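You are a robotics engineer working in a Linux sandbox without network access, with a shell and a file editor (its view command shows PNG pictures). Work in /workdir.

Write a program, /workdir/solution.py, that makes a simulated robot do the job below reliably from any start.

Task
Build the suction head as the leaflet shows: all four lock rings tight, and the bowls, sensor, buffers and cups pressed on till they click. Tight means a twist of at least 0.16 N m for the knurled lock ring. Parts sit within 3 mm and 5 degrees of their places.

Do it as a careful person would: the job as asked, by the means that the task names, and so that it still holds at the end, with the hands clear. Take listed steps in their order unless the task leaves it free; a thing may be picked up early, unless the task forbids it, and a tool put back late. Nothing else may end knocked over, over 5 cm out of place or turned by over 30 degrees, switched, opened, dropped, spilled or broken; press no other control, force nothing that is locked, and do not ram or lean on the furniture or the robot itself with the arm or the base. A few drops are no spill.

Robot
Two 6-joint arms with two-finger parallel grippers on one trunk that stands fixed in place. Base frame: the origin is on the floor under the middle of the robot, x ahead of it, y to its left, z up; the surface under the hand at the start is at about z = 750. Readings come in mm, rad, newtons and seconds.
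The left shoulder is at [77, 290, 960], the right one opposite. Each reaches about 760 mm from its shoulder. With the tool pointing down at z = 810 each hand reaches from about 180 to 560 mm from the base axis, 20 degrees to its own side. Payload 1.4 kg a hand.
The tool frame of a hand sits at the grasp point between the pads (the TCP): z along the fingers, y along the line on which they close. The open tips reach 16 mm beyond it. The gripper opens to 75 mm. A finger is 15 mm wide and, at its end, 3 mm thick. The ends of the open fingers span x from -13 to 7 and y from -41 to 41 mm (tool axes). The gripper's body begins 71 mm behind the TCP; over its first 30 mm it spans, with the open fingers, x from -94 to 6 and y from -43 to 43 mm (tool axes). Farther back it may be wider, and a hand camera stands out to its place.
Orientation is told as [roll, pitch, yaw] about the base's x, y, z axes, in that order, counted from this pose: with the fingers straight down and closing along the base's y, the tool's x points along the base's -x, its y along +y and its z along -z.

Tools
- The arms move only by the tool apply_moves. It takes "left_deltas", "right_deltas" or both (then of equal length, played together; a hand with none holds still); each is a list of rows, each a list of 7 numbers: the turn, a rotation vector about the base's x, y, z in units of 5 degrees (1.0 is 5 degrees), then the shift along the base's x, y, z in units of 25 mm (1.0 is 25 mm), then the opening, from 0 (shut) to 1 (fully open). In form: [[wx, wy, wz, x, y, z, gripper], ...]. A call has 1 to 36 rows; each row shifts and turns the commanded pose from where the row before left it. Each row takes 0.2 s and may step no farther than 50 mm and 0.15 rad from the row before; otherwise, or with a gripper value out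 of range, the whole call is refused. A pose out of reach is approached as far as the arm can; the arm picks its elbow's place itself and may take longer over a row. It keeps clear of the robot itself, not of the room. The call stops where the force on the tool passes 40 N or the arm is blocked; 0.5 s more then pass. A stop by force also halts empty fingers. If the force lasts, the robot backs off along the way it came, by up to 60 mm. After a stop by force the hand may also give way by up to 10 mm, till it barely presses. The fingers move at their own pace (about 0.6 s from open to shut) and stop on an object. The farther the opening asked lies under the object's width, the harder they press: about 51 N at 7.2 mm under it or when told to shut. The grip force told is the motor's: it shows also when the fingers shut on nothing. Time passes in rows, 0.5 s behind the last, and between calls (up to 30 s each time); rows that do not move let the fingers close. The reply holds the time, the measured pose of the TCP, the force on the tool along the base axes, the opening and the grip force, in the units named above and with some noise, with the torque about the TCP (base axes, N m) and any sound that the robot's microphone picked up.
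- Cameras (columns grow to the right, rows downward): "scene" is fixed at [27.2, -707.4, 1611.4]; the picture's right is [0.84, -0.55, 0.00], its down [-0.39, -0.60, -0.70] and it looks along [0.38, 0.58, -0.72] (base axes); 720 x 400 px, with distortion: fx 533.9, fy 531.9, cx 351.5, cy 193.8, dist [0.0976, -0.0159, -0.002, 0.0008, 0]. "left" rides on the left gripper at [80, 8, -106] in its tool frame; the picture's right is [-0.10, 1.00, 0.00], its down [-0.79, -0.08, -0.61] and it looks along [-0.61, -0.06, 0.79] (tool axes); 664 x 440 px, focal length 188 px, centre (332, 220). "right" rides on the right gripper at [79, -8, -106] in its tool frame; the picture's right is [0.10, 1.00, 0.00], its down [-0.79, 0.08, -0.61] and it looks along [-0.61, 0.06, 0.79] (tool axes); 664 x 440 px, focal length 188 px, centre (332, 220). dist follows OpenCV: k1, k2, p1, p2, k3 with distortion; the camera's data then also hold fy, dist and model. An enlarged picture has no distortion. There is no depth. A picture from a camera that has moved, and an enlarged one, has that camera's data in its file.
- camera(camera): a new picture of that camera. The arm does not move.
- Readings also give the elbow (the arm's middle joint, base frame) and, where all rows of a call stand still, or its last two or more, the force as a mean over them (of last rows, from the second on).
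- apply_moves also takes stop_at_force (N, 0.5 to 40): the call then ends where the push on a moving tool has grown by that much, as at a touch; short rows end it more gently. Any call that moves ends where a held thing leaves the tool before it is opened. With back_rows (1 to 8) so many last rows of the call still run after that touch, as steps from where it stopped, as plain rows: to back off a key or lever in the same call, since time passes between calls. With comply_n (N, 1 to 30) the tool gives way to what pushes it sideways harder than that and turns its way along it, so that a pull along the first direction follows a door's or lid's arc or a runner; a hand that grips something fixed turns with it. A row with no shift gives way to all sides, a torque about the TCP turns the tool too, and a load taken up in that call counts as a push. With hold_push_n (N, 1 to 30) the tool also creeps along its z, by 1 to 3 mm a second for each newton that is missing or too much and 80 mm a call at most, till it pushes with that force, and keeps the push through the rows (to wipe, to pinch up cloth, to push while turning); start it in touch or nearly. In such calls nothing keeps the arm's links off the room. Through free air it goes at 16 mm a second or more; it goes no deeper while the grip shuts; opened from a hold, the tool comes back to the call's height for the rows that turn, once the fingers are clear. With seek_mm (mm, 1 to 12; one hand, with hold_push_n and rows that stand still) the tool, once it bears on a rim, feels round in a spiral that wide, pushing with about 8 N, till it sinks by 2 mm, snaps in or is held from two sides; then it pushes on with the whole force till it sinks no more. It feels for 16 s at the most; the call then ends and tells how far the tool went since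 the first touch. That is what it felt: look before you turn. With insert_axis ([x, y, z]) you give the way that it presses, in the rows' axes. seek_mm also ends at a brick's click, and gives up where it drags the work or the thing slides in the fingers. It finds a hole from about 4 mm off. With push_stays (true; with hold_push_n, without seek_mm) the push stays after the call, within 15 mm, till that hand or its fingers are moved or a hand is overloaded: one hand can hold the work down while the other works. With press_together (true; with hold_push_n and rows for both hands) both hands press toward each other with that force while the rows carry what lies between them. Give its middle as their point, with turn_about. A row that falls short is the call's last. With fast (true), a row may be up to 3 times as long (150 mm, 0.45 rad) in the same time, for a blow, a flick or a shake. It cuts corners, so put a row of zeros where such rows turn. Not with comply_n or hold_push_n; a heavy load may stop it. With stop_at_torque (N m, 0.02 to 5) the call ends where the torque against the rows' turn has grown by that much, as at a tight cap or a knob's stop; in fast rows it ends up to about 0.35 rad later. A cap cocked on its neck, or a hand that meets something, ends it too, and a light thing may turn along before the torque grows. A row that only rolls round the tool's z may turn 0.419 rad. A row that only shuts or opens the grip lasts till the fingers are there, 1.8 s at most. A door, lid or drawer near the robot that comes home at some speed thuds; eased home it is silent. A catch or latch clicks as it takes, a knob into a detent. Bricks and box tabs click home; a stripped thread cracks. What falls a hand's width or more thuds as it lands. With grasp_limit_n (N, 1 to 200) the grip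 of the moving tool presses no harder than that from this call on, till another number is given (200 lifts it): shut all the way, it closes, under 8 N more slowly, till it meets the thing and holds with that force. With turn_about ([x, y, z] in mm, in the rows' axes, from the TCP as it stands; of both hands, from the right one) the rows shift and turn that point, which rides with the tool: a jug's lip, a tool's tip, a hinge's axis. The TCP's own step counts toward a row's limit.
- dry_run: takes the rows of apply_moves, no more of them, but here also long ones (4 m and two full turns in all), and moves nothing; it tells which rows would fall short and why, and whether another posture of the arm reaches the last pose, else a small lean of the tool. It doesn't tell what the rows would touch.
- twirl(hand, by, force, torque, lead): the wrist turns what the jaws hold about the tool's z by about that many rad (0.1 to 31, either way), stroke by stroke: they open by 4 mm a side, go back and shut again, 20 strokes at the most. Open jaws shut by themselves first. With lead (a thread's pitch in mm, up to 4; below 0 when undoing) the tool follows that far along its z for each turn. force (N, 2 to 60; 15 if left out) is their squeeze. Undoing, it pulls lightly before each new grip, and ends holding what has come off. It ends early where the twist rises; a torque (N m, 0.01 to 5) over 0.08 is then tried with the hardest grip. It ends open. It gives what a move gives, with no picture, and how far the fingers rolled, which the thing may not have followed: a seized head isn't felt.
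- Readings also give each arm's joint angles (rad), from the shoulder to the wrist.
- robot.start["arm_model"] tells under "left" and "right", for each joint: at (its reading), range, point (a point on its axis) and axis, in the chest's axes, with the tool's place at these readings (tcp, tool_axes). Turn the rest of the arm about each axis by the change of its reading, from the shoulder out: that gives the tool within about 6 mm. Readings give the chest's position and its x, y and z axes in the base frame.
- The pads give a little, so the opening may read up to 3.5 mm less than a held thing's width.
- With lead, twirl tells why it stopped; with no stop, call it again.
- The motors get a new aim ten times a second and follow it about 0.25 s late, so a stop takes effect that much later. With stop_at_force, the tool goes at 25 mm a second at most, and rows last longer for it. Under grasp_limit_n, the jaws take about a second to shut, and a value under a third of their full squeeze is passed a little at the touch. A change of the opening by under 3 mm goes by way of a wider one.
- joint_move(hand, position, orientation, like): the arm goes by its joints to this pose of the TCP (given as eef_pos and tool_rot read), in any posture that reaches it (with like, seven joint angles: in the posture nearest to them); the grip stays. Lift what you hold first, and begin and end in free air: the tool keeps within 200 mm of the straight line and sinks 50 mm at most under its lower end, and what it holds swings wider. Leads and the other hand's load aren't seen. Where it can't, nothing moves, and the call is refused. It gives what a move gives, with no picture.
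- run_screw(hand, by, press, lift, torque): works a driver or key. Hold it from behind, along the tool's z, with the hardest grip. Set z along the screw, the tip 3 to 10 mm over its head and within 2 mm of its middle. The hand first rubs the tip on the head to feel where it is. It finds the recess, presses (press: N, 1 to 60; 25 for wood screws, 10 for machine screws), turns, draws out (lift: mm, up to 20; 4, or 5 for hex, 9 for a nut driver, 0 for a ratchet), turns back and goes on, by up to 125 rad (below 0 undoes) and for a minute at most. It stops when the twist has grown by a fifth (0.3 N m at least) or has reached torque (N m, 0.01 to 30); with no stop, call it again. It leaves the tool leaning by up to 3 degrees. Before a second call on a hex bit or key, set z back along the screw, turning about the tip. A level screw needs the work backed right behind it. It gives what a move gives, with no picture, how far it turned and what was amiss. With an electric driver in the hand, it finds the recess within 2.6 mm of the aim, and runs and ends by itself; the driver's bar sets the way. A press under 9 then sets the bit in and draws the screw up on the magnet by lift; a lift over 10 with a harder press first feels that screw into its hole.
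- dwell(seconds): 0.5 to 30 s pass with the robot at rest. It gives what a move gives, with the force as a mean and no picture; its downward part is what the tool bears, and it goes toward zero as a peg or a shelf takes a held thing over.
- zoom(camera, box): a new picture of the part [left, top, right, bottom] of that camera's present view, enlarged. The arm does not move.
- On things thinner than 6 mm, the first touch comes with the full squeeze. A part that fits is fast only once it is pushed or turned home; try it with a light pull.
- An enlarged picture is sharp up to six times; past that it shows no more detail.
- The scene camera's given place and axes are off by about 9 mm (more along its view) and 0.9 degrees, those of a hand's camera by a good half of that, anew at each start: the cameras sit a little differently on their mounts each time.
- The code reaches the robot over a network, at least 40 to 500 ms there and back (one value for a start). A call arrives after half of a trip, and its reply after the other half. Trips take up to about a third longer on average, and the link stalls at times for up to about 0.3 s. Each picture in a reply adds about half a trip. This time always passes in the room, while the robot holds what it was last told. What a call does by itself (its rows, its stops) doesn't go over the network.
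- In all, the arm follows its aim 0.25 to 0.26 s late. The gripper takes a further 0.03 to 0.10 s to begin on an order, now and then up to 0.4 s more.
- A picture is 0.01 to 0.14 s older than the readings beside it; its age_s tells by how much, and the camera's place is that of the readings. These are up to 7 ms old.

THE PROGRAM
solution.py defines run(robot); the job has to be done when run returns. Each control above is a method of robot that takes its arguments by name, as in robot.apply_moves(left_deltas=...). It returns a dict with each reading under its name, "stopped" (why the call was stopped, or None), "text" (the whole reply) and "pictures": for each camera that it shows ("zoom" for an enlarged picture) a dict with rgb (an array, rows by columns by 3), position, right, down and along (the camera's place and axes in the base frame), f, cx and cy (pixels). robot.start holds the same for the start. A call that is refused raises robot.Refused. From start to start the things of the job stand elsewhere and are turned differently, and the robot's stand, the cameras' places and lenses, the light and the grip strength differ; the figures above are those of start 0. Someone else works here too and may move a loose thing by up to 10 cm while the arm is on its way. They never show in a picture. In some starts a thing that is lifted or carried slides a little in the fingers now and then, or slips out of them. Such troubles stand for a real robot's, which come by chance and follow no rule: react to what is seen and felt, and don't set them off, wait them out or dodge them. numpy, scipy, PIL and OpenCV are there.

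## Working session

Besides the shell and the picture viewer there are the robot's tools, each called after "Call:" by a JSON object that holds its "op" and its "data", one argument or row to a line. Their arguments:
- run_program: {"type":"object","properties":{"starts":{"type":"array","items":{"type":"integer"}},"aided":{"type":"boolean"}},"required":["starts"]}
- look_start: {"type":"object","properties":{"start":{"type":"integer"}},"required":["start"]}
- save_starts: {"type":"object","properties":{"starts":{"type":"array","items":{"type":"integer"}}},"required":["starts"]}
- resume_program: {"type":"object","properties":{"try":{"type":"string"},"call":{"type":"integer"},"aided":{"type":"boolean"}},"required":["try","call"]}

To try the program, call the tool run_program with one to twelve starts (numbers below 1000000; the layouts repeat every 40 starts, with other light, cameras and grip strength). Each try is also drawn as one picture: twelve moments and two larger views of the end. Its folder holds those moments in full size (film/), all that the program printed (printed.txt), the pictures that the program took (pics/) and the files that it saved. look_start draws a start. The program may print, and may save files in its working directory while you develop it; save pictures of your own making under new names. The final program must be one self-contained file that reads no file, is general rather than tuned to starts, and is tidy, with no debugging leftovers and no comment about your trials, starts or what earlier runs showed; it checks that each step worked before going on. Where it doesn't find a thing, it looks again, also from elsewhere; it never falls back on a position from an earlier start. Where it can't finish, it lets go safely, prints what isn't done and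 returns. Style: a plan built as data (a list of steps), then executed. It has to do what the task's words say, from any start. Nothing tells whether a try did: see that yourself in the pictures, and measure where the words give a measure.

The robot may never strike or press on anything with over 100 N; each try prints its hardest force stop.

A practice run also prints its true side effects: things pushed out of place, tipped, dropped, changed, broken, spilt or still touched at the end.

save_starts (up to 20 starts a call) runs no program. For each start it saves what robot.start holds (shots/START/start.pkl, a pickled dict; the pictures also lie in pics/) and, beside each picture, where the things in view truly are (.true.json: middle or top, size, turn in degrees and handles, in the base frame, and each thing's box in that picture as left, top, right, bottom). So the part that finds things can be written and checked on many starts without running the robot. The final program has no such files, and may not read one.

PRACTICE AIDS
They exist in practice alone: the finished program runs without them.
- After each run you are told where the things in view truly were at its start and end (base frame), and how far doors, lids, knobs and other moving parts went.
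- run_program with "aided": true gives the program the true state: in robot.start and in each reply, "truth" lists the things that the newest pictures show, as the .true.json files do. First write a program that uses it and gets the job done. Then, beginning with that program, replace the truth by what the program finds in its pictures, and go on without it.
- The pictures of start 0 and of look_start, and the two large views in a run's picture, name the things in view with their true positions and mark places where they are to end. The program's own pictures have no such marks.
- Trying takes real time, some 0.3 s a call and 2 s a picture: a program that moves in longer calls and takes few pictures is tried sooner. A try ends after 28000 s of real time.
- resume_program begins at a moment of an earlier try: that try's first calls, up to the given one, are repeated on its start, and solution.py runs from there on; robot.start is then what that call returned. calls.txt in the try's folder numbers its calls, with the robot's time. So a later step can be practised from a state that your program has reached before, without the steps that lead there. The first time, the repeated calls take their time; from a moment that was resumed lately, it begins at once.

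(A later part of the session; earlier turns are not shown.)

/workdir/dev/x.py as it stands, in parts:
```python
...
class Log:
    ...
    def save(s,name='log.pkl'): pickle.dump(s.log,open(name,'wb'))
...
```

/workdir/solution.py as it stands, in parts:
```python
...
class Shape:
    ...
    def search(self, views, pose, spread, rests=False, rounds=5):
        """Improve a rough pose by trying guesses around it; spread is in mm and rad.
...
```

View /workdir/tmp/end28.png

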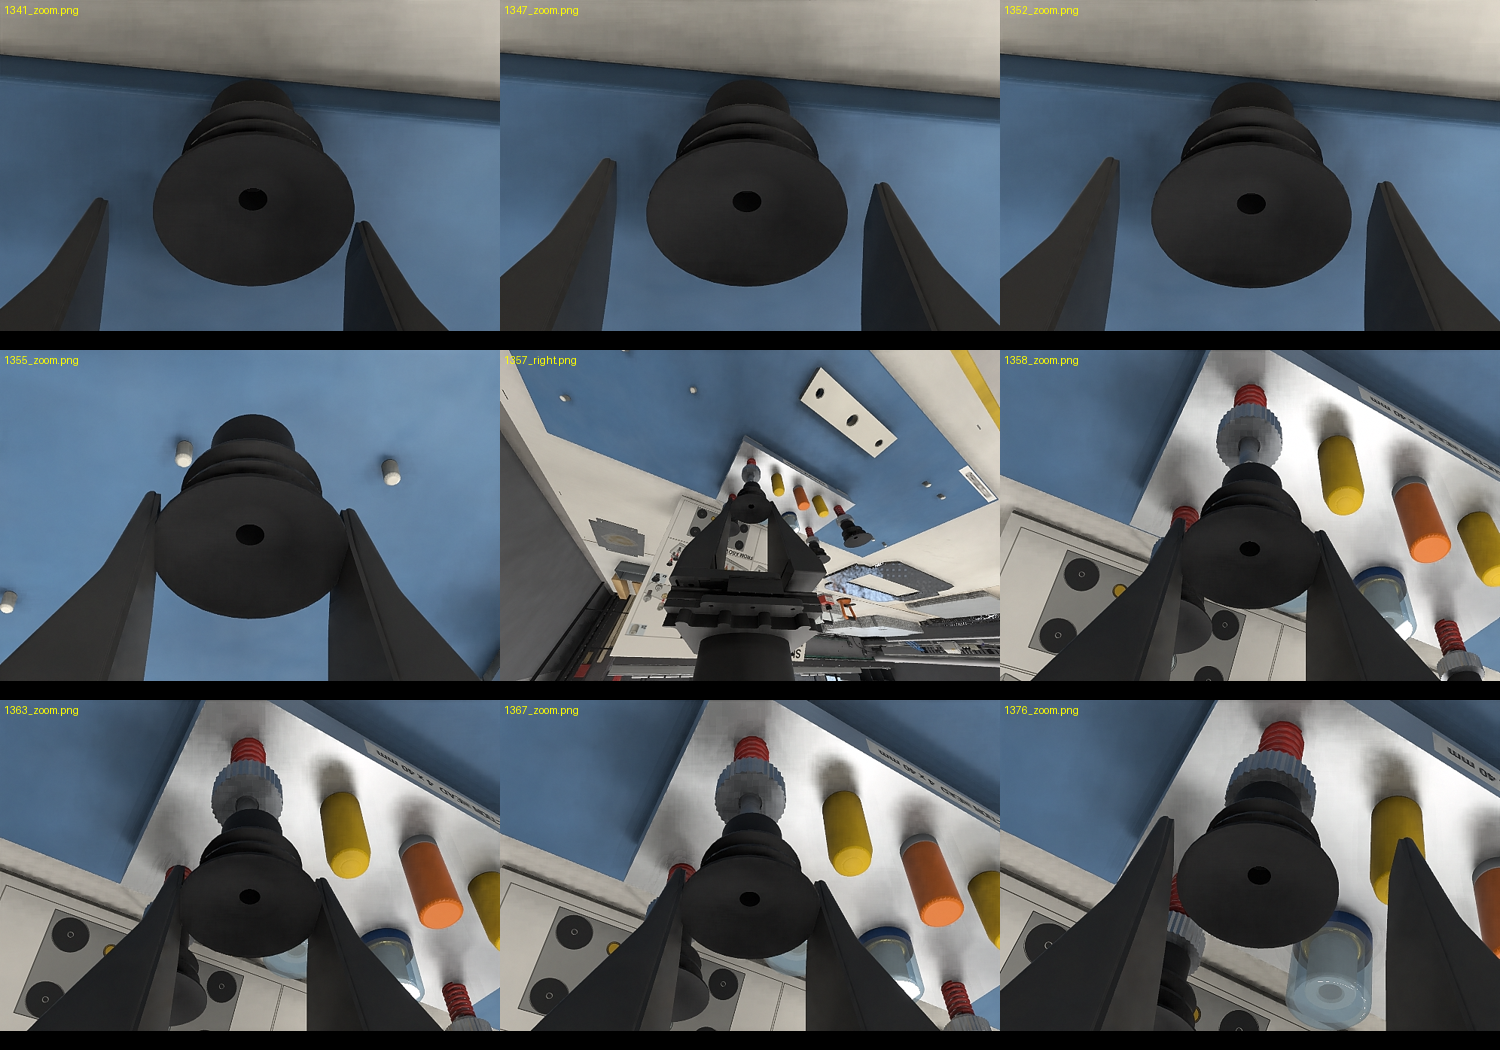

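```bash
cd /workdir/runs/029_start28 && python - <<'E'
from PIL import Image, ImageDraw
W=Image.new('RGB',(1500,1000))
im=Image.open('pics/1357_right.png').convert('RGB').crop((280,100,530,300)).resize((750,600),Image.LANCZOS); W.paste(im,(0,0))
im=Image.open('pics/1307_right.png').convert('RGB').crop((200,80,450,280)).resize((750,600),Image.LANCZOS); W.paste(im,(750,0))
for i,f in enumerate(['1308_zoom','1323_zoom','1332_zoom']):
    im=Image.open(f'pics/{f}.png').convert('RGB'); im.thumbnail((500,400)); ImageDraw.Draw(im).text((4,4),f,fill=(255,255,0)); W.paste(im,(i*500,610))
W.save('/workdir/tmp/end28b.png')
E
```

```text
(no output)
```

View /workdir/tmp/end28b.png

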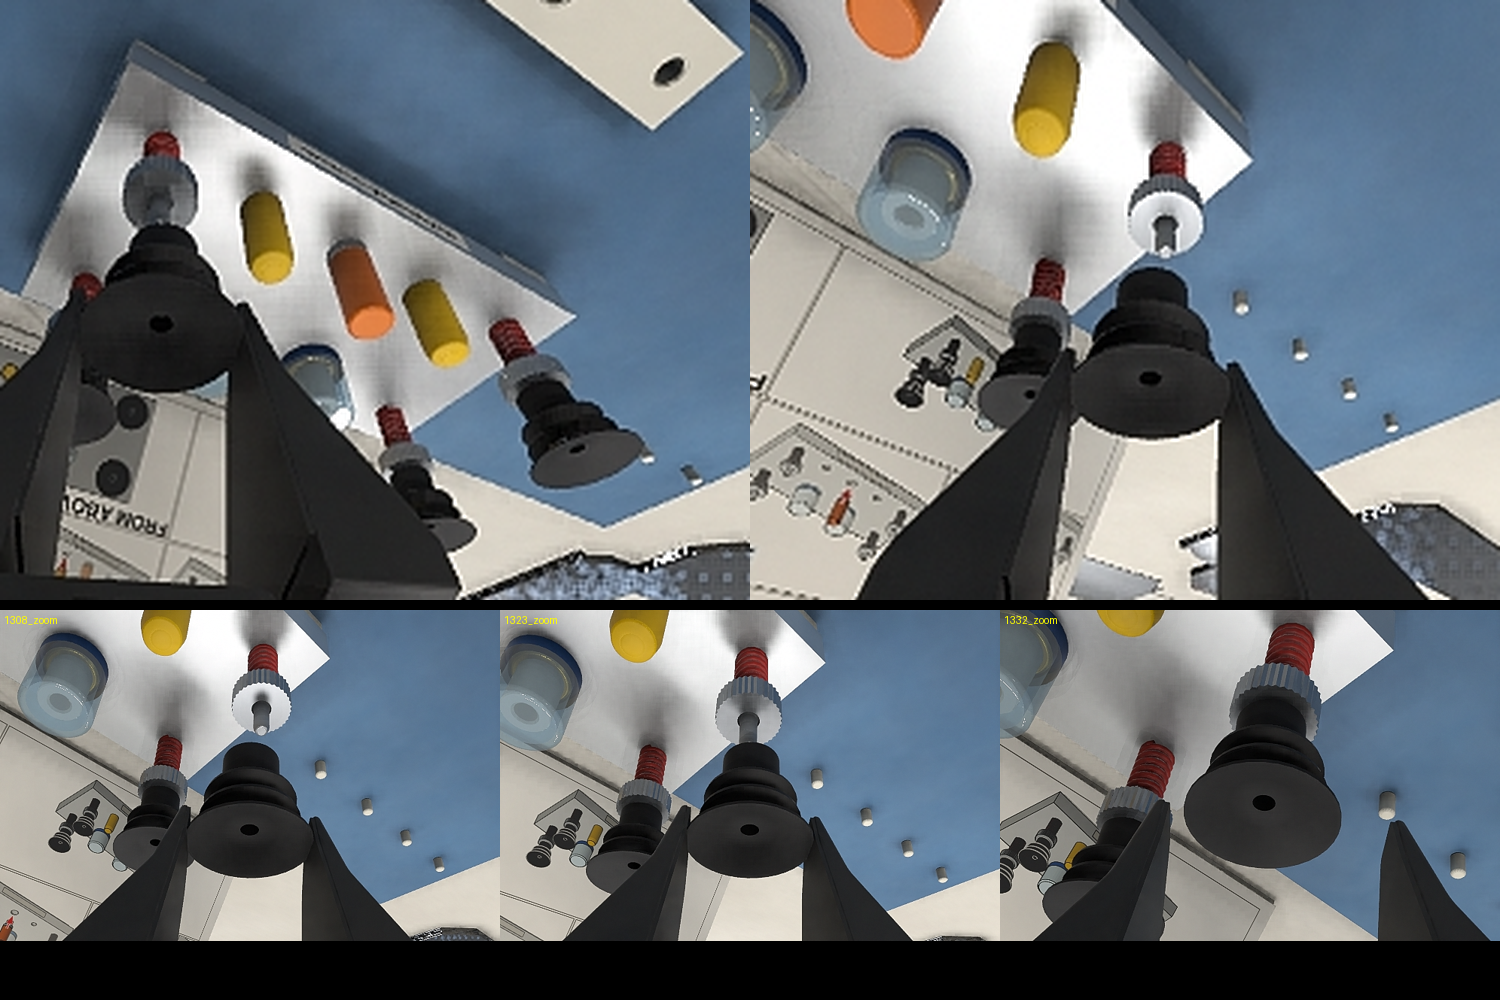

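```bash
cd /workdir/runs && python - <<'E'
from PIL import Image, ImageDraw
import glob,os,re
W=Image.new('RGB',(1600,1200))
for i,s in enumerate(range(20,30)):
    fs=sorted([f for f in glob.glob(f'029_start{s}/pics/*.png') if 'zoom' not in f and 'scene' not in f],key=lambda f:int(re.search(r'(\d+)_',os.path.basename(f)).group(1)))
    im=Image.open(fs[-1]).convert('RGB').crop((182,40,482,340)).resize((400,400),Image.LANCZOS)
    ImageDraw.Draw(im).text((4,4),f'{s} '+os.path.basename(fs[-1]),fill=(255,255,0)); W.paste(im,((i%4)*400,(i//4)*400))
W.save('/workdir/tmp/ends.png')
E
grep -n "do not get around\|not between the fingers\|does not go into\|no way to grip" /workdir/solution.py
```

```text
1828:        raise Trouble(f"no way to grip the {part.kind}", part.middle)
1868:            raise Trouble(f"the {part.kind} is not between the fingers")
1874:        raise Trouble(f"the fingers do not get around the {part.kind}", part.middle)
2116:    raise Trouble(f"the {step.kind} does not go into its place")
```

View /workdir/tmp/ends.png

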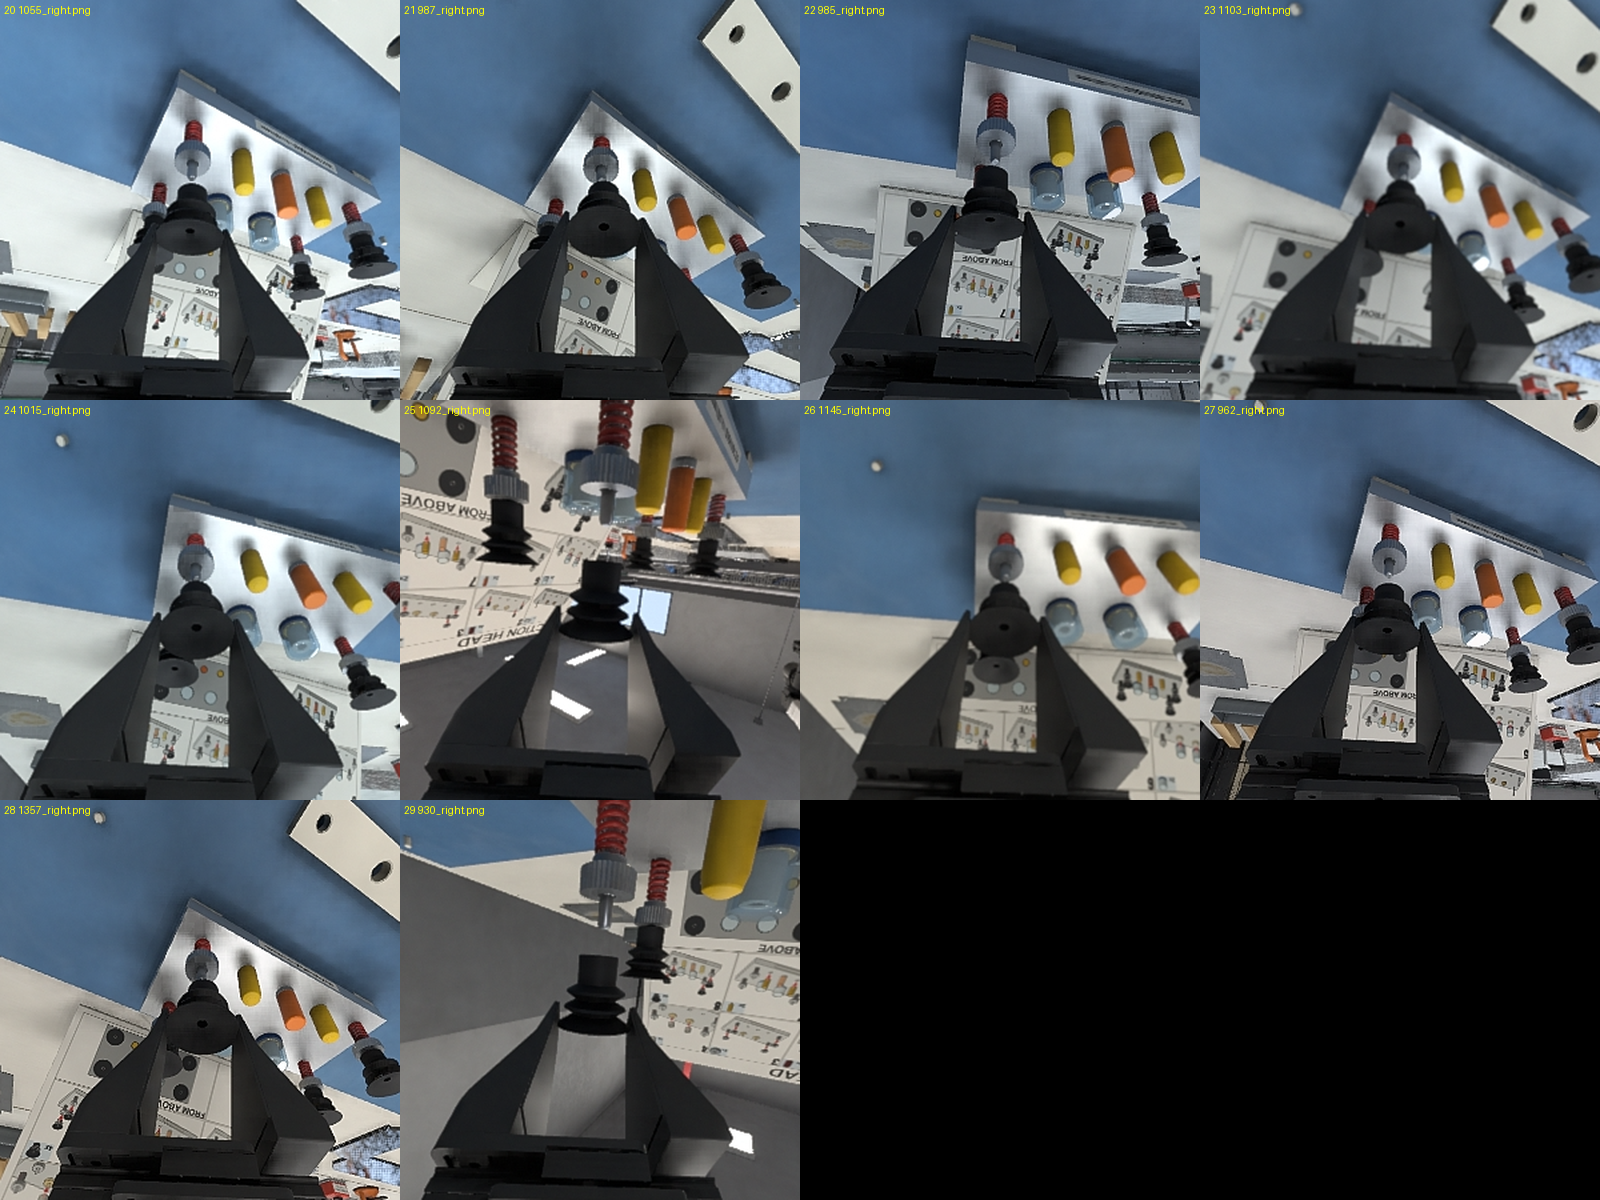

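```bash
cd /workdir && sed -n 1690,1900p solution.py
```

```text
    def height_of(self, arm, part, highest):
        """How high over the plate an upright part's foot is seen at its site; None if it is not seen there."""
        view, shape = self.look(arm, part.hull, 22), part.shape
        self.unmask(part, [view])
        lifts = np.arange(-4, highest + PLATE_Z - part.pose[2, 3] + 4, 0.5)
        shifts = np.array([(x, y, z) for x in (-0.6, 0, 0.6) for y in (-0.6, 0, 0.6) for z in lifts])
        scores = shape.score([view], (part.middle + shifts)[None], Z[None])[0]
        best = np.argmax(scores - 0.04 * (np.abs(shifts[:, 2]) > 2))
        pose = shape.fit([view], shifted(part.pose, shifts[best]),
                         np.diag([0.3, 0.3, 5, 0.002, 0.002, 0.002]) ** 2, part.pose)
        return pose[2, 3] - PLATE_Z if scores[best] > SURE else None
# ---------------------------------------------------------------- planning grips

GRIPS = {"spring": (14.5, (16, 13, 20)), "ring": (26, (10, 12)), "filter": (20, (14, 18)), "bowl": (33, (24, 18)),
         "sensor": (18, (42, 32, 50)), "buffer": (18, (36, 28, 44)), "cup": (40, (33, 35))}
PADS = np.array([(0, 0, 10), (3, 0, 13), (-3, 0, 13)])


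def hold_at(tilt, height, pad=PADS[0]):
    """A part's pose in the tool frame when its axis crosses this point of the pads at this height,
    with the hand tilted from that axis toward its camera's side."""
    rotation = turn(-tilt * DEG * Y) @ TOOL_DOWN
    return inverse(pose_of(rotation, height * Z - rotation @ pad))


@cache
def holds_of(kind):
    """All the ways to hold a part, and what each of them costs."""
    ways = [(hold_at(tilt, height, pad), abs(tilt - 10) / 50 + 0.3 * rank + 0.8 * (order > 0))
            for tilt in range(-170, 181, 10)
            for rank, height in enumerate(GRIPS[kind][1]) for order, pad in enumerate(PADS)]
    return tuple(np.array(column) for column in zip(*ways))


def posture_costs(arm, tools, rise, opening, solids, slack=0.0, picking=False):
    """What it costs the arm to have its tool at each of these poses and to lift it by rise.
    With a slack of 1, the margins that a plan keeps are used up.  Poses that have failed cost more."""
    costs = np.full(tools.shape[:-2], np.inf)
    way = arm.way_up(tools) if picking else Z
    low, high = (arm.calibration.rough_joints(shifted(tools, lift * way)) for lift in (4, rise))
    ease = np.minimum(arm.ease(low), arm.ease(high))
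    able = (ease > 0.03 - 0.08 * slack) & (tools[..., 2, 2] < -0.25 + 0.1 * slack)
    if able.any():
        near = [solid for solid in solids if solid.distance(tools[able][:1, :3, 3])[0] < 330]
        gaps = arm.clearance(low[able], near, opening, 14.0)
        free = gaps > 5.5 - 3.5 * slack
        for joints in (high, (2 * low + high) / 3):
            gaps[free] = np.minimum(gaps[free], arm.clearance(joints[able][free], [], opening, 14.0))
        costs[able] = np.where(gaps > 5.5 - 3.5 * slack, 4 * ramp(gaps, 12, 2) + 2.3 * ramp(ease[able], 0.35, -0.05)
                               + 0.2 * np.abs(low[able][:, 5]), np.inf)
    eyes = tools[..., :3, :3] @ arm.calibration.mount[:3, 3] + tools[..., :3, 3]
    costs += sum(1.5 * arm.behind_deck(tools[..., :3, 3] - 15 * Z, eyes + lift * way, 6) for lift in (0, 50))
    for pose in arm.spoilt:
        costs += 3 * ((np.linalg.norm(tools[..., :3, 3] - pose[:3, 3], axis=-1) < 25)
                      & ((tools[..., :3, :3] * pose[:3, :3]).sum((-1, -2)) > 1 + 2 * np.cos(35 * DEG)))
    return costs


def spun(pose, count):
    """A part's pose in so many clockwise turns about its axis."""
    turns = turn(np.arange(count)[:, None] * -2 * np.pi / count * Z)
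    return pose_of(frame_toward(pose[:3, 2], Z + 1e-3 * X) @ turns, pose[:3, 3])


class Stop:
    """A pose at which a part may be taken or left, with each arm's best tool pose for each hold."""

    def __init__(self, bench, part, pose, rise=60, room=7, slack=0.0, picking=False):
        self.pose, self.rise, self.opening = pose, rise, GRIPS[part.kind][0] + 2 * room
        tools = spun(pose, 24) @ inverse(holds_of(part.kind)[0])[:, None]
        costs = np.array([posture_costs(arm, tools, rise, self.opening, bench.solids(part), slack, picking)
                          for arm in bench.arms])
        self.costs, self.tools = costs.min(2), tools[np.arange(len(tools)), costs.argmin(2)]


@dataclass
class Move:
    """One carry of a part by one arm."""
    cost: float
    arm: Arm
    hold: np.ndarray
    start: Stop
    tool: np.ndarray
    end: Stop


def best_move(bench, kind, starts, end):
    holds, costs = holds_of(kind)
    totals = np.array([start.costs + end.costs + costs for start in starts])
    totals += np.array([[0.4 * (arm is not bench.working)] for arm in bench.arms])
    first, arm, hold = np.unravel_index(np.argmin(totals), totals.shape)
    return Move(totals.min(), bench.arms[arm], holds[hold], starts[first], starts[first].tools[arm, hold], end)


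def free_spots(bench, part, toward):
    """Places on the open mat with room around them, those on the way to a point first."""
    spots = np.array([(x, y, 0) for x in range(-170, 61, 38) for y in range(-370, 371, 37)], float)
    room = clearance(bench.solids(part)[2:], (spots + 8 * Z)[:, None], [0], 60.0)
    spots = spots[(room > part.shape.radius + 20) & [on_open_mat(spot, part.shape.radius + 14) for spot in spots]]
    detours = np.linalg.norm(spots - part.middle, axis=1) ** 2 + np.linalg.norm(spots - toward, axis=1) ** 2
    kept = []
    for spot in spots[np.argsort(detours)]:
        if all(np.linalg.norm(spot - other) > 60 for other in kept):
            kept.append(spot)
    return kept


def plan_move(bench, part, goal):
    """The next carry that brings a part toward the goal: there at once, or by way of
    a spot on the mat where it is stood up or, if it cannot be, laid down another way."""
    shape = part.shape
    poses = [part.pose]
    if part.kind in ("spring", "filter") and part.axis[2] < 0.9:
        poses.append(shape.placed(part.middle, -part.axis))
    starts = [Stop(bench, part, pose, picking=True) for pose in poses]
    if min(start.costs.min() for start in starts) == np.inf:
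        starts = [Stop(bench, part, pose, 40, 4.5, 1.0, True) for pose in poses]
    direct = best_move(bench, part.kind, starts, goal)
    if direct.cost < np.inf:
        return direct
    onward, routes = [(goal, 0)], []
    for spot in free_spots(bench, part, goal.pose[:3, 3]):
        stand = Stop(bench, part, pose_of(place=spot), room=5)
        rest, first = (best_move(bench, part.kind, *ends) for ends in (([stand], goal), (starts, stand)))
        onward.append((stand, rest.cost + 5))
        routes += [(first.cost + rest.cost, first)] if first.cost + rest.cost < np.inf else []
        if len(routes) >= 4:
            break
    for spot in [] if routes else free_spots(bench, part, part.middle)[:8]:
        axes = shape.lying_axes(8)
        for centre, axis in zip(shape.resting(np.tile(spot, (8, 1, 1)), axes)[:, 0], axes):
            bed = Stop(bench, part, shape.placed(centre, axis), room=5)
            first = best_move(bench, part.kind, starts, bed)
            rest = min(best_move(bench, part.kind, [bed], stop).cost + further for stop, further in onward)
            routes += [(first.cost + rest, first)] if first.cost + rest < np.inf else []
        if len(routes) >= 4:
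            break
    if not routes:
        raise Trouble(f"no way to grip the {part.kind}", part.middle)
    return min(routes, key=lambda route: route[0])[1]


# ---------------------------------------------------------------- handling

def moved_with(tool, before, after):
    """A tool pose that keeps its place on a part whose foot and axis have changed."""
    across = np.cross(before[:3, 2], after[:3, 2])
    rotation = turn(unit(across) * angle_between(before[:3, 2], after[:3, 2]))
    return pose_of(rotation @ tool[:3, :3], after[:3, 3] + rotation @ (tool[:3, 3] - before[:3, 3]))


def hover_over(bench, part, goal):
    """Plan a loose part's next carry toward the goal, and go over it with the hand that is to take it."""
    for _ in range(3):
        if not part.plain:
            bench.inspect(part)
        move = plan_move(bench, part, goal)
        arm, part.pose = move.arm, move.start.pose
        arm.opening, arm.intent = move.start.opening, move.tool
        over = shifted(move.tool, 40 * arm.way_up(move.tool))
        bench.travel(arm, arm.raised(arm.calibration.joints(over), max(over[2, 3] + 5, 85)))
        bench.look(arm)
        if bench.confirm(arm, part, 45):
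            return move
    raise Trouble(f"the {part.kind} is not seen at one place", part.middle)


def pick(bench, part, move):
    """Get the fingers around a part, grip it and lift it."""
    arm, way = move.arm, move.arm.way_up(move.tool)
    for attempt in range(3):
        tool = moved_with(move.tool, move.start.pose, part.pose)
        above = part.hull[:, 2].max() + 4 - carry(tool, finger_corners(arm.opening, 1))[:, 2].min()
        if not attempt:
            arm.follow([arm.calibration.joints(shifted(tool, (above + 14) * way))])
        arm.land(shifted(tool, above * way), 10 * way, PADS[0], 1.3, 3)
        arm.descend(tool[2, 3], way)
        if not bench.confirm(arm, part, 36):
            raise Trouble(f"the {part.kind} is not between the fingers")
        miss = carry(inverse(arm.pose), carry(moved_with(move.tool, move.start.pose, part.pose), PADS[0])) - PADS[0]
        if (np.abs(miss) < np.array([3.0, 2.3, 3.0]) + 0.7 * attempt).all():
            break
        arm.slide((above + 10) * way)
    else:
        raise Trouble(f"the fingers do not get around the {part.kind}", part.middle)
    hold = inverse(arm.pose) @ part.pose
    arm.grip(0)
    arm.held, arm.hold = part, pose_of(frame_along(unit(hold[:3, 2] * [1, 0, 1])), hold[:3, 3] * [1, 0, 1])
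    arm.grasp, part.plain = arm.hold, False
    if not arm.holding:
        arm.held = None
        bench.forget(part)
        raise Trouble(f"the fingers did not shut on the {part.kind}", part.middle)
    arm.follow(way_out(bench, arm, way))
    arm.rise(PLATE_Z + STEM_HEIGHT + 6 if ground_height(part.middle) == PLATE_Z else 60)
    check_hold(arm, bench.look(arm, carry(arm.pose @ arm.hold, part.shape.hull), 14))


def way_out(bench, arm, way):
    """Postures that lift a gripped part.  From near the table's edge they
    also bring it over the mat, as soon as the things around it allow."""
    inward = TABLE_FRONT + 120 - arm.load[0]
    for straight in (18, 36, 54, 72) if inward > 40 else ():
        shifts = np.r_[np.arange(6, straight + 1, 6)[:, None] * way,
                       np.linspace(straight * way, 72 * Z + inward * X, 8)[1:]]
        path = arm.calibration.rough_joints(shifted(arm.calibration.rough_tool(arm.reading), shifts))
        if (arm.ease(path).min() > min(arm.ease(arm.reading), 0) - 0.03
                and arm.clearance(path[-7:], bench.solids(arm.held)).min() > 8):
            return path
    return arm.line(35 * way, 6.0)
```

```bash
cd /workdir/runs/029_start28 && awk '$2>1700' calls.txt | awk '{printf "%s:%s:%s ", $1,$2,substr($4,1,5)} END{print ""}' | cut -c1-6000; ls pics/*.png | sed 's#pics/##;s#.png##' | sort -n | awk -F_ '$1>1020' | tr '\n' ' '; cat pics/1357_right.json
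```

```text
919:1701.9:apply 920:1702.3:camer 921:1703.0:zoom 922:1707.2:apply 923:1707.6:camer 924:1708.3:zoom 925:1712.3:apply 926:1712.7:camer 927:1713.3:zoom 928:1724.2:apply 929:1724.6:camer 930:1725.2:zoom 931:1729.1:apply 932:1729.5:camer 933:1730.2:zoom 934:1735.9:apply 935:1736.3:camer 936:1736.9:zoom 937:1738.4:apply 938:1740.3:apply 939:1742.3:apply 940:1744.3:apply 941:1745.5:apply 942:1746.0:zoom 943:1747.4:apply 944:1748.7:apply 945:1750.8:apply 946:1752.8:apply 947:1756.9:apply 948:1757.3:camer 949:1758.2:zoom 950:1762.4:apply 951:1762.8:camer 952:1763.6:zoom 953:1768.8:apply 954:1769.2:camer 955:1769.9:zoom 956:1771.3:apply 957:1773.2:apply 958:1775.1:apply 959:1777.1:apply 960:1778.2:apply 961:1778.6:zoom 962:1780.8:apply 963:1782.7:apply 964:1784.6:apply 965:1786.5:apply 966:1787.8:apply 967:1788.2:zoom 968:1790.3:apply 969:1792.3:apply 970:1794.2:apply 971:1796.1:apply 972:1797.3:apply 973:1797.7:zoom 974:1799.8:apply 975:1801.0:apply 976:1802.2:apply 977:1804.4:apply 978:1806.1:apply 979:1809.1:apply 980:1809.5:camer 981:1810.1:zoom 982:1814.5:apply 983:1814.9:camer 984:1815.5:zoom 985:1819.5:apply 986:1819.9:camer 987:1820.6:zoom 988:1830.7:apply 989:1831.1:camer 990:1831.8:zoom 991:1835.6:apply 992:1836.0:camer 993:1836.7:zoom 994:1840.6:apply 995:1841.0:camer 996:1841.7:zoom 997:1843.2:apply 998:1845.2:apply 999:1847.1:apply 1000:1849.0:apply 1001:1850.1:apply 1002:1850.5:zoom 1003:1852.7:apply 1004:1854.6:apply 1005:1856.5:apply 1006:1858.4:apply 1007:1859.5:apply 1008:1860.0:zoom 1009:1862.1:apply 1010:1864.1:apply 1011:1866.0:apply 1012:1867.9:apply 1013:1869.2:apply 1014:1869.7:zoom 1015:1871.8:apply 1016:1872.9:apply 1017:1874.2:apply 1018:1876.4:apply 1019:1877.9:apply 1020:1881.3:apply 1021:1881.7:camer 1022:1882.4:zoom 1023:1885.8:apply 1024:1886.2:camer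 1025:1886.9:zoom 1026:1890.5:apply 1027:1890.9:camer 1028:1891.5:zoom 1029:1902.0:apply 1030:1902.4:camer 1031:1903.1:zoom 1032:1906.7:apply 1033:1907.1:camer 1034:1907.8:zoom 1035:1912.1:apply 1036:1912.6:camer 1037:1913.2:zoom 1038:1914.7:apply 1039:1916.6:apply 1040:1918.7:apply 1041:1920.6:apply 1042:1922.0:apply 1043:1922.4:zoom 1044:1924.5:apply 1045:1926.7:apply 1046:1928.6:apply 1047:1930.5:apply 1048:1932.0:apply 1049:1932.5:zoom 1050:1934.6:apply 1051:1936.6:apply 1052:1938.5:apply 1053:1940.4:apply 1054:1941.9:apply 1055:1942.3:zoom 1056:1944.5:apply 1057:1945.6:apply 1058:1946.9:apply 1059:1949.1:apply 1060:1950.4:apply 1061:1953.9:apply 1062:1954.3:camer 1063:1955.0:zoom 1064:1958.0:apply 1065:1958.4:camer 1066:1959.1:zoom 1067:1963.8:apply 1068:1964.2:camer 1069:1964.8:zoom 1070:1975.4:apply 1071:1975.8:camer 1072:1976.5:zoom 1073:1977.8:apply 1074:1979.7:apply 1075:1981.2:apply 1076:1981.7:zoom 1077:1983.7:apply 1078:1985.9:apply 1079:1987.2:apply 1080:1987.6:zoom 1081:1992.0:apply 1082:1992.4:camer 1083:1993.1:zoom 1084:1995.3:apply 1085:1997.2:apply 1086:1999.1:apply 1087:2001.0:apply 1088:2001.5:zoom 1089:2003.7:apply 1090:2005.5:apply 1091:2007.5:apply 1092:2009.4:apply 1093:2009.8:zoom 1094:2012.0:apply 1095:2013.9:apply 1096:2015.9:apply 1097:2017.8:apply 1098:2018.2:zoom 1099:2020.5:apply 1100:2022.4:apply 1101:2024.3:apply 1102:2026.2:apply 1103:2027.8:apply 1104:2029.1:apply 1105:2029.5:zoom 1106:2031.8:apply 1107:2033.7:apply 1108:2035.6:apply 1109:2037.5:apply 1110:2038.0:zoom 1111:2040.3:apply 1112:2042.2:apply 1113:2042.7:zoom 1114:2044.9:apply 1115:2046.8:apply 1116:2048.7:apply 1117:2049.1:zoom 1118:2050.9:apply 1119:2052.2:apply 1120:2055.6:apply 1121:2057.1:apply 1122:2058.4:apply 1123:2059.8:apply 1124:2061.5:apply 1125:2062.8:apply 1126:2063.2:zoom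 1127:2068.6:apply 1128:2069.1:camer 1129:2069.7:zoom 1130:2071.1:apply 1131:2073.0:apply 1132:2074.9:apply 1133:2076.8:apply 1134:2078.2:apply 1135:2078.6:zoom 1136:2080.7:apply 1137:2082.7:apply 1138:2084.6:apply 1139:2086.5:apply 1140:2088.0:apply 1141:2088.4:zoom 1142:2090.6:apply 1143:2092.6:apply 1144:2094.5:apply 1145:2096.4:apply 1146:2097.9:apply 1147:2098.3:zoom 1148:2100.4:apply 1149:2102.5:apply 1150:2103.8:apply 1151:2104.2:zoom 1152:2107.8:apply 1153:2108.2:camer 1154:2108.9:zoom 1155:2111.1:apply 1156:2113.0:apply 1157:2114.9:apply 1158:2116.8:apply 1159:2117.2:zoom 1160:2119.4:apply 1161:2121.3:apply 1162:2123.2:apply 1163:2125.2:apply 1164:2125.6:zoom 1165:2127.8:apply 1166:2129.7:apply 1167:2131.7:apply 1168:2133.6:apply 1169:2134.1:zoom 1170:2135.8:apply 1171:2137.2:apply 1172:2140.5:apply 1173:2142.0:apply 1174:2143.3:apply 1175:2144.6:apply 1176:2146.3:apply 1177:2147.7:apply 1178:2148.1:zoom 1179:2152.3:apply 1180:2152.7:camer 1181:2153.4:zoom 1182:2154.7:apply 1183:2156.6:apply 1184:2158.6:apply 1185:2160.5:apply 1186:2161.8:apply 1187:2162.2:zoom 1188:2164.4:apply 1189:2166.3:apply 1190:2167.7:apply 1191:2168.1:zoom 1192:2170.2:apply 1193:2172.2:apply 1194:2173.5:apply 1195:2173.9:zoom 1196:2176.1:apply 1197:2177.2:apply 1198:2178.5:apply 1199:2180.7:apply 1200:2182.2:apply 1201:2185.1:apply 1202:2185.6:camer 1203:2186.2:zoom 1204:2189.0:apply 1205:2189.4:camer 1206:2190.1:zoom 1207:2194.9:apply 1208:2195.3:camer 1209:2195.9:zoom 1210:2204.7:apply 1211:2205.1:camer 1212:2205.7:zoom 1213:2209.3:apply 1214:2209.7:camer 1215:2210.4:zoom 1216:2214.4:apply 1217:2214.9:camer 1218:2215.5:zoom 1219:2216.9:apply 1220:2218.8:apply 1221:2220.7:apply 1222:2222.0:apply 1223:2222.4:zoom 1224:2224.6:apply 1225:2226.5:apply 1226:2228.4:apply 1227:2230.4:apply 1228:2231.9:apply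 1229:2232.3:zoom 1230:2234.5:apply 1231:2236.4:apply 1232:2238.3:apply 1233:2240.2:apply 1234:2241.8:apply 1235:2242.2:zoom 1236:2244.3:apply 1237:2247.2:apply 1238:2247.6:zoom 1239:2251.4:apply 1240:2251.8:camer 1241:2252.4:zoom 1242:2254.9:apply 1243:2256.8:apply 1244:2258.7:apply 1245:2260.6:apply 1246:2261.1:zoom 1247:2263.2:apply 1248:2265.2:apply 1249:2267.1:apply 1250:2269.0:apply 1251:2269.4:zoom 1252:2271.7:apply 1253:2273.6:apply 1254:2275.5:apply 1255:2277.4:apply 1256:2277.9:zoom 1257:2279.7:apply 1258:2281.0:apply 1259:2284.3:apply 1260:2285.8:apply
1023_zoom 1030_zoom 1036_zoom 1043_right 1044_zoom 1046_right 1047_zoom 1049_right 1050_zoom 1052_right 1053_zoom 1055_right 1056_zoom 1058_right 1059_zoom 1065_zoom 1071_zoom 1077_zoom 1085_right 1086_zoom 1088_right 1089_zoom 1091_right 1092_zoom 1094_right 1095_zoom 1097_right 1098_zoom 1100_right 1101_zoom 1107_zoom 1113_zoom 1119_zoom 1126_right 1127_zoom 1129_right 1130_zoom 1132_right 1133_zoom 1135_right 1136_zoom 1141_zoom 1145_zoom 1147_right 1148_zoom 1153_zoom 1158_zoom 1163_zoom 1170_zoom 1175_zoom 1178_zoom 1182_zoom 1191_zoom 1193_right 1194_zoom 1200_zoom 1207_zoom 1213_zoom 1217_zoom 1219_right 1220_zoom 1225_zoom 1230_zoom 1235_zoom 1244_zoom 1246_right 1247_zoom 1253_zoom 1257_zoom 1261_zoom 1268_right 1269_zoom 1271_right 1272_zoom 1274_right 1275_zoom 1278_right 1279_zoom 1281_right 1282_zoom 1284_right 1285_zoom 1290_zoom 1296_zoom 1302_zoom 1305_zoom 1307_right 1308_zoom 1313_zoom 1318_zoom 1323_zoom 1332_zoom 1334_right 1335_zoom 1341_zoom 1347_zoom 1352_zoom 1355_zoom 1357_right 1358_zoom 1363_zoom 1367_zoom 1376_zoom {"position": [363.8, -177.6, 999.7], "right": [-0.5208, 0.852, -0.054], "down": [0.5084, 0.3604, 0.7821], "along": [0.6858, 0.3799, -0.6208], "f": 188.3, "cx": 332.0, "cy":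 220.0, "age_s": 0.022}
```

```bash
cd /workdir/runs/029_start28 && cat > /workdir/dev/sheet.py <<'E'
import sys,glob,os,re
from PIL import Image, ImageDraw
run,a,b=sys.argv[1],int(sys.argv[2]),int(sys.argv[3]); pat=sys.argv[4] if len(sys.argv)>4 else ''
num=lambda f:int(re.search(r'(\d+)_',os.path.basename(f)).group(1))
fs=sorted([f for f in glob.glob(f'/workdir/runs/{run}/pics/*.png') if a<=num(f)<=b and pat in f],key=num)[:30]
W=Image.new('RGB',(1600,215*((len(fs)+4)//5)))
for i,f in enumerate(fs):
    im=Image.open(f).convert('RGB'); im.thumbnail((320,215)); ImageDraw.Draw(im).text((4,4),os.path.basename(f),fill=(255,255,0)); W.paste(im,((i%5)*320,(i//5)*215))
W.save('/workdir/tmp/a.png')
E
python /workdir/dev/sheet.py 029_start28 960 1150 zoom
```

```text
(no output)
```

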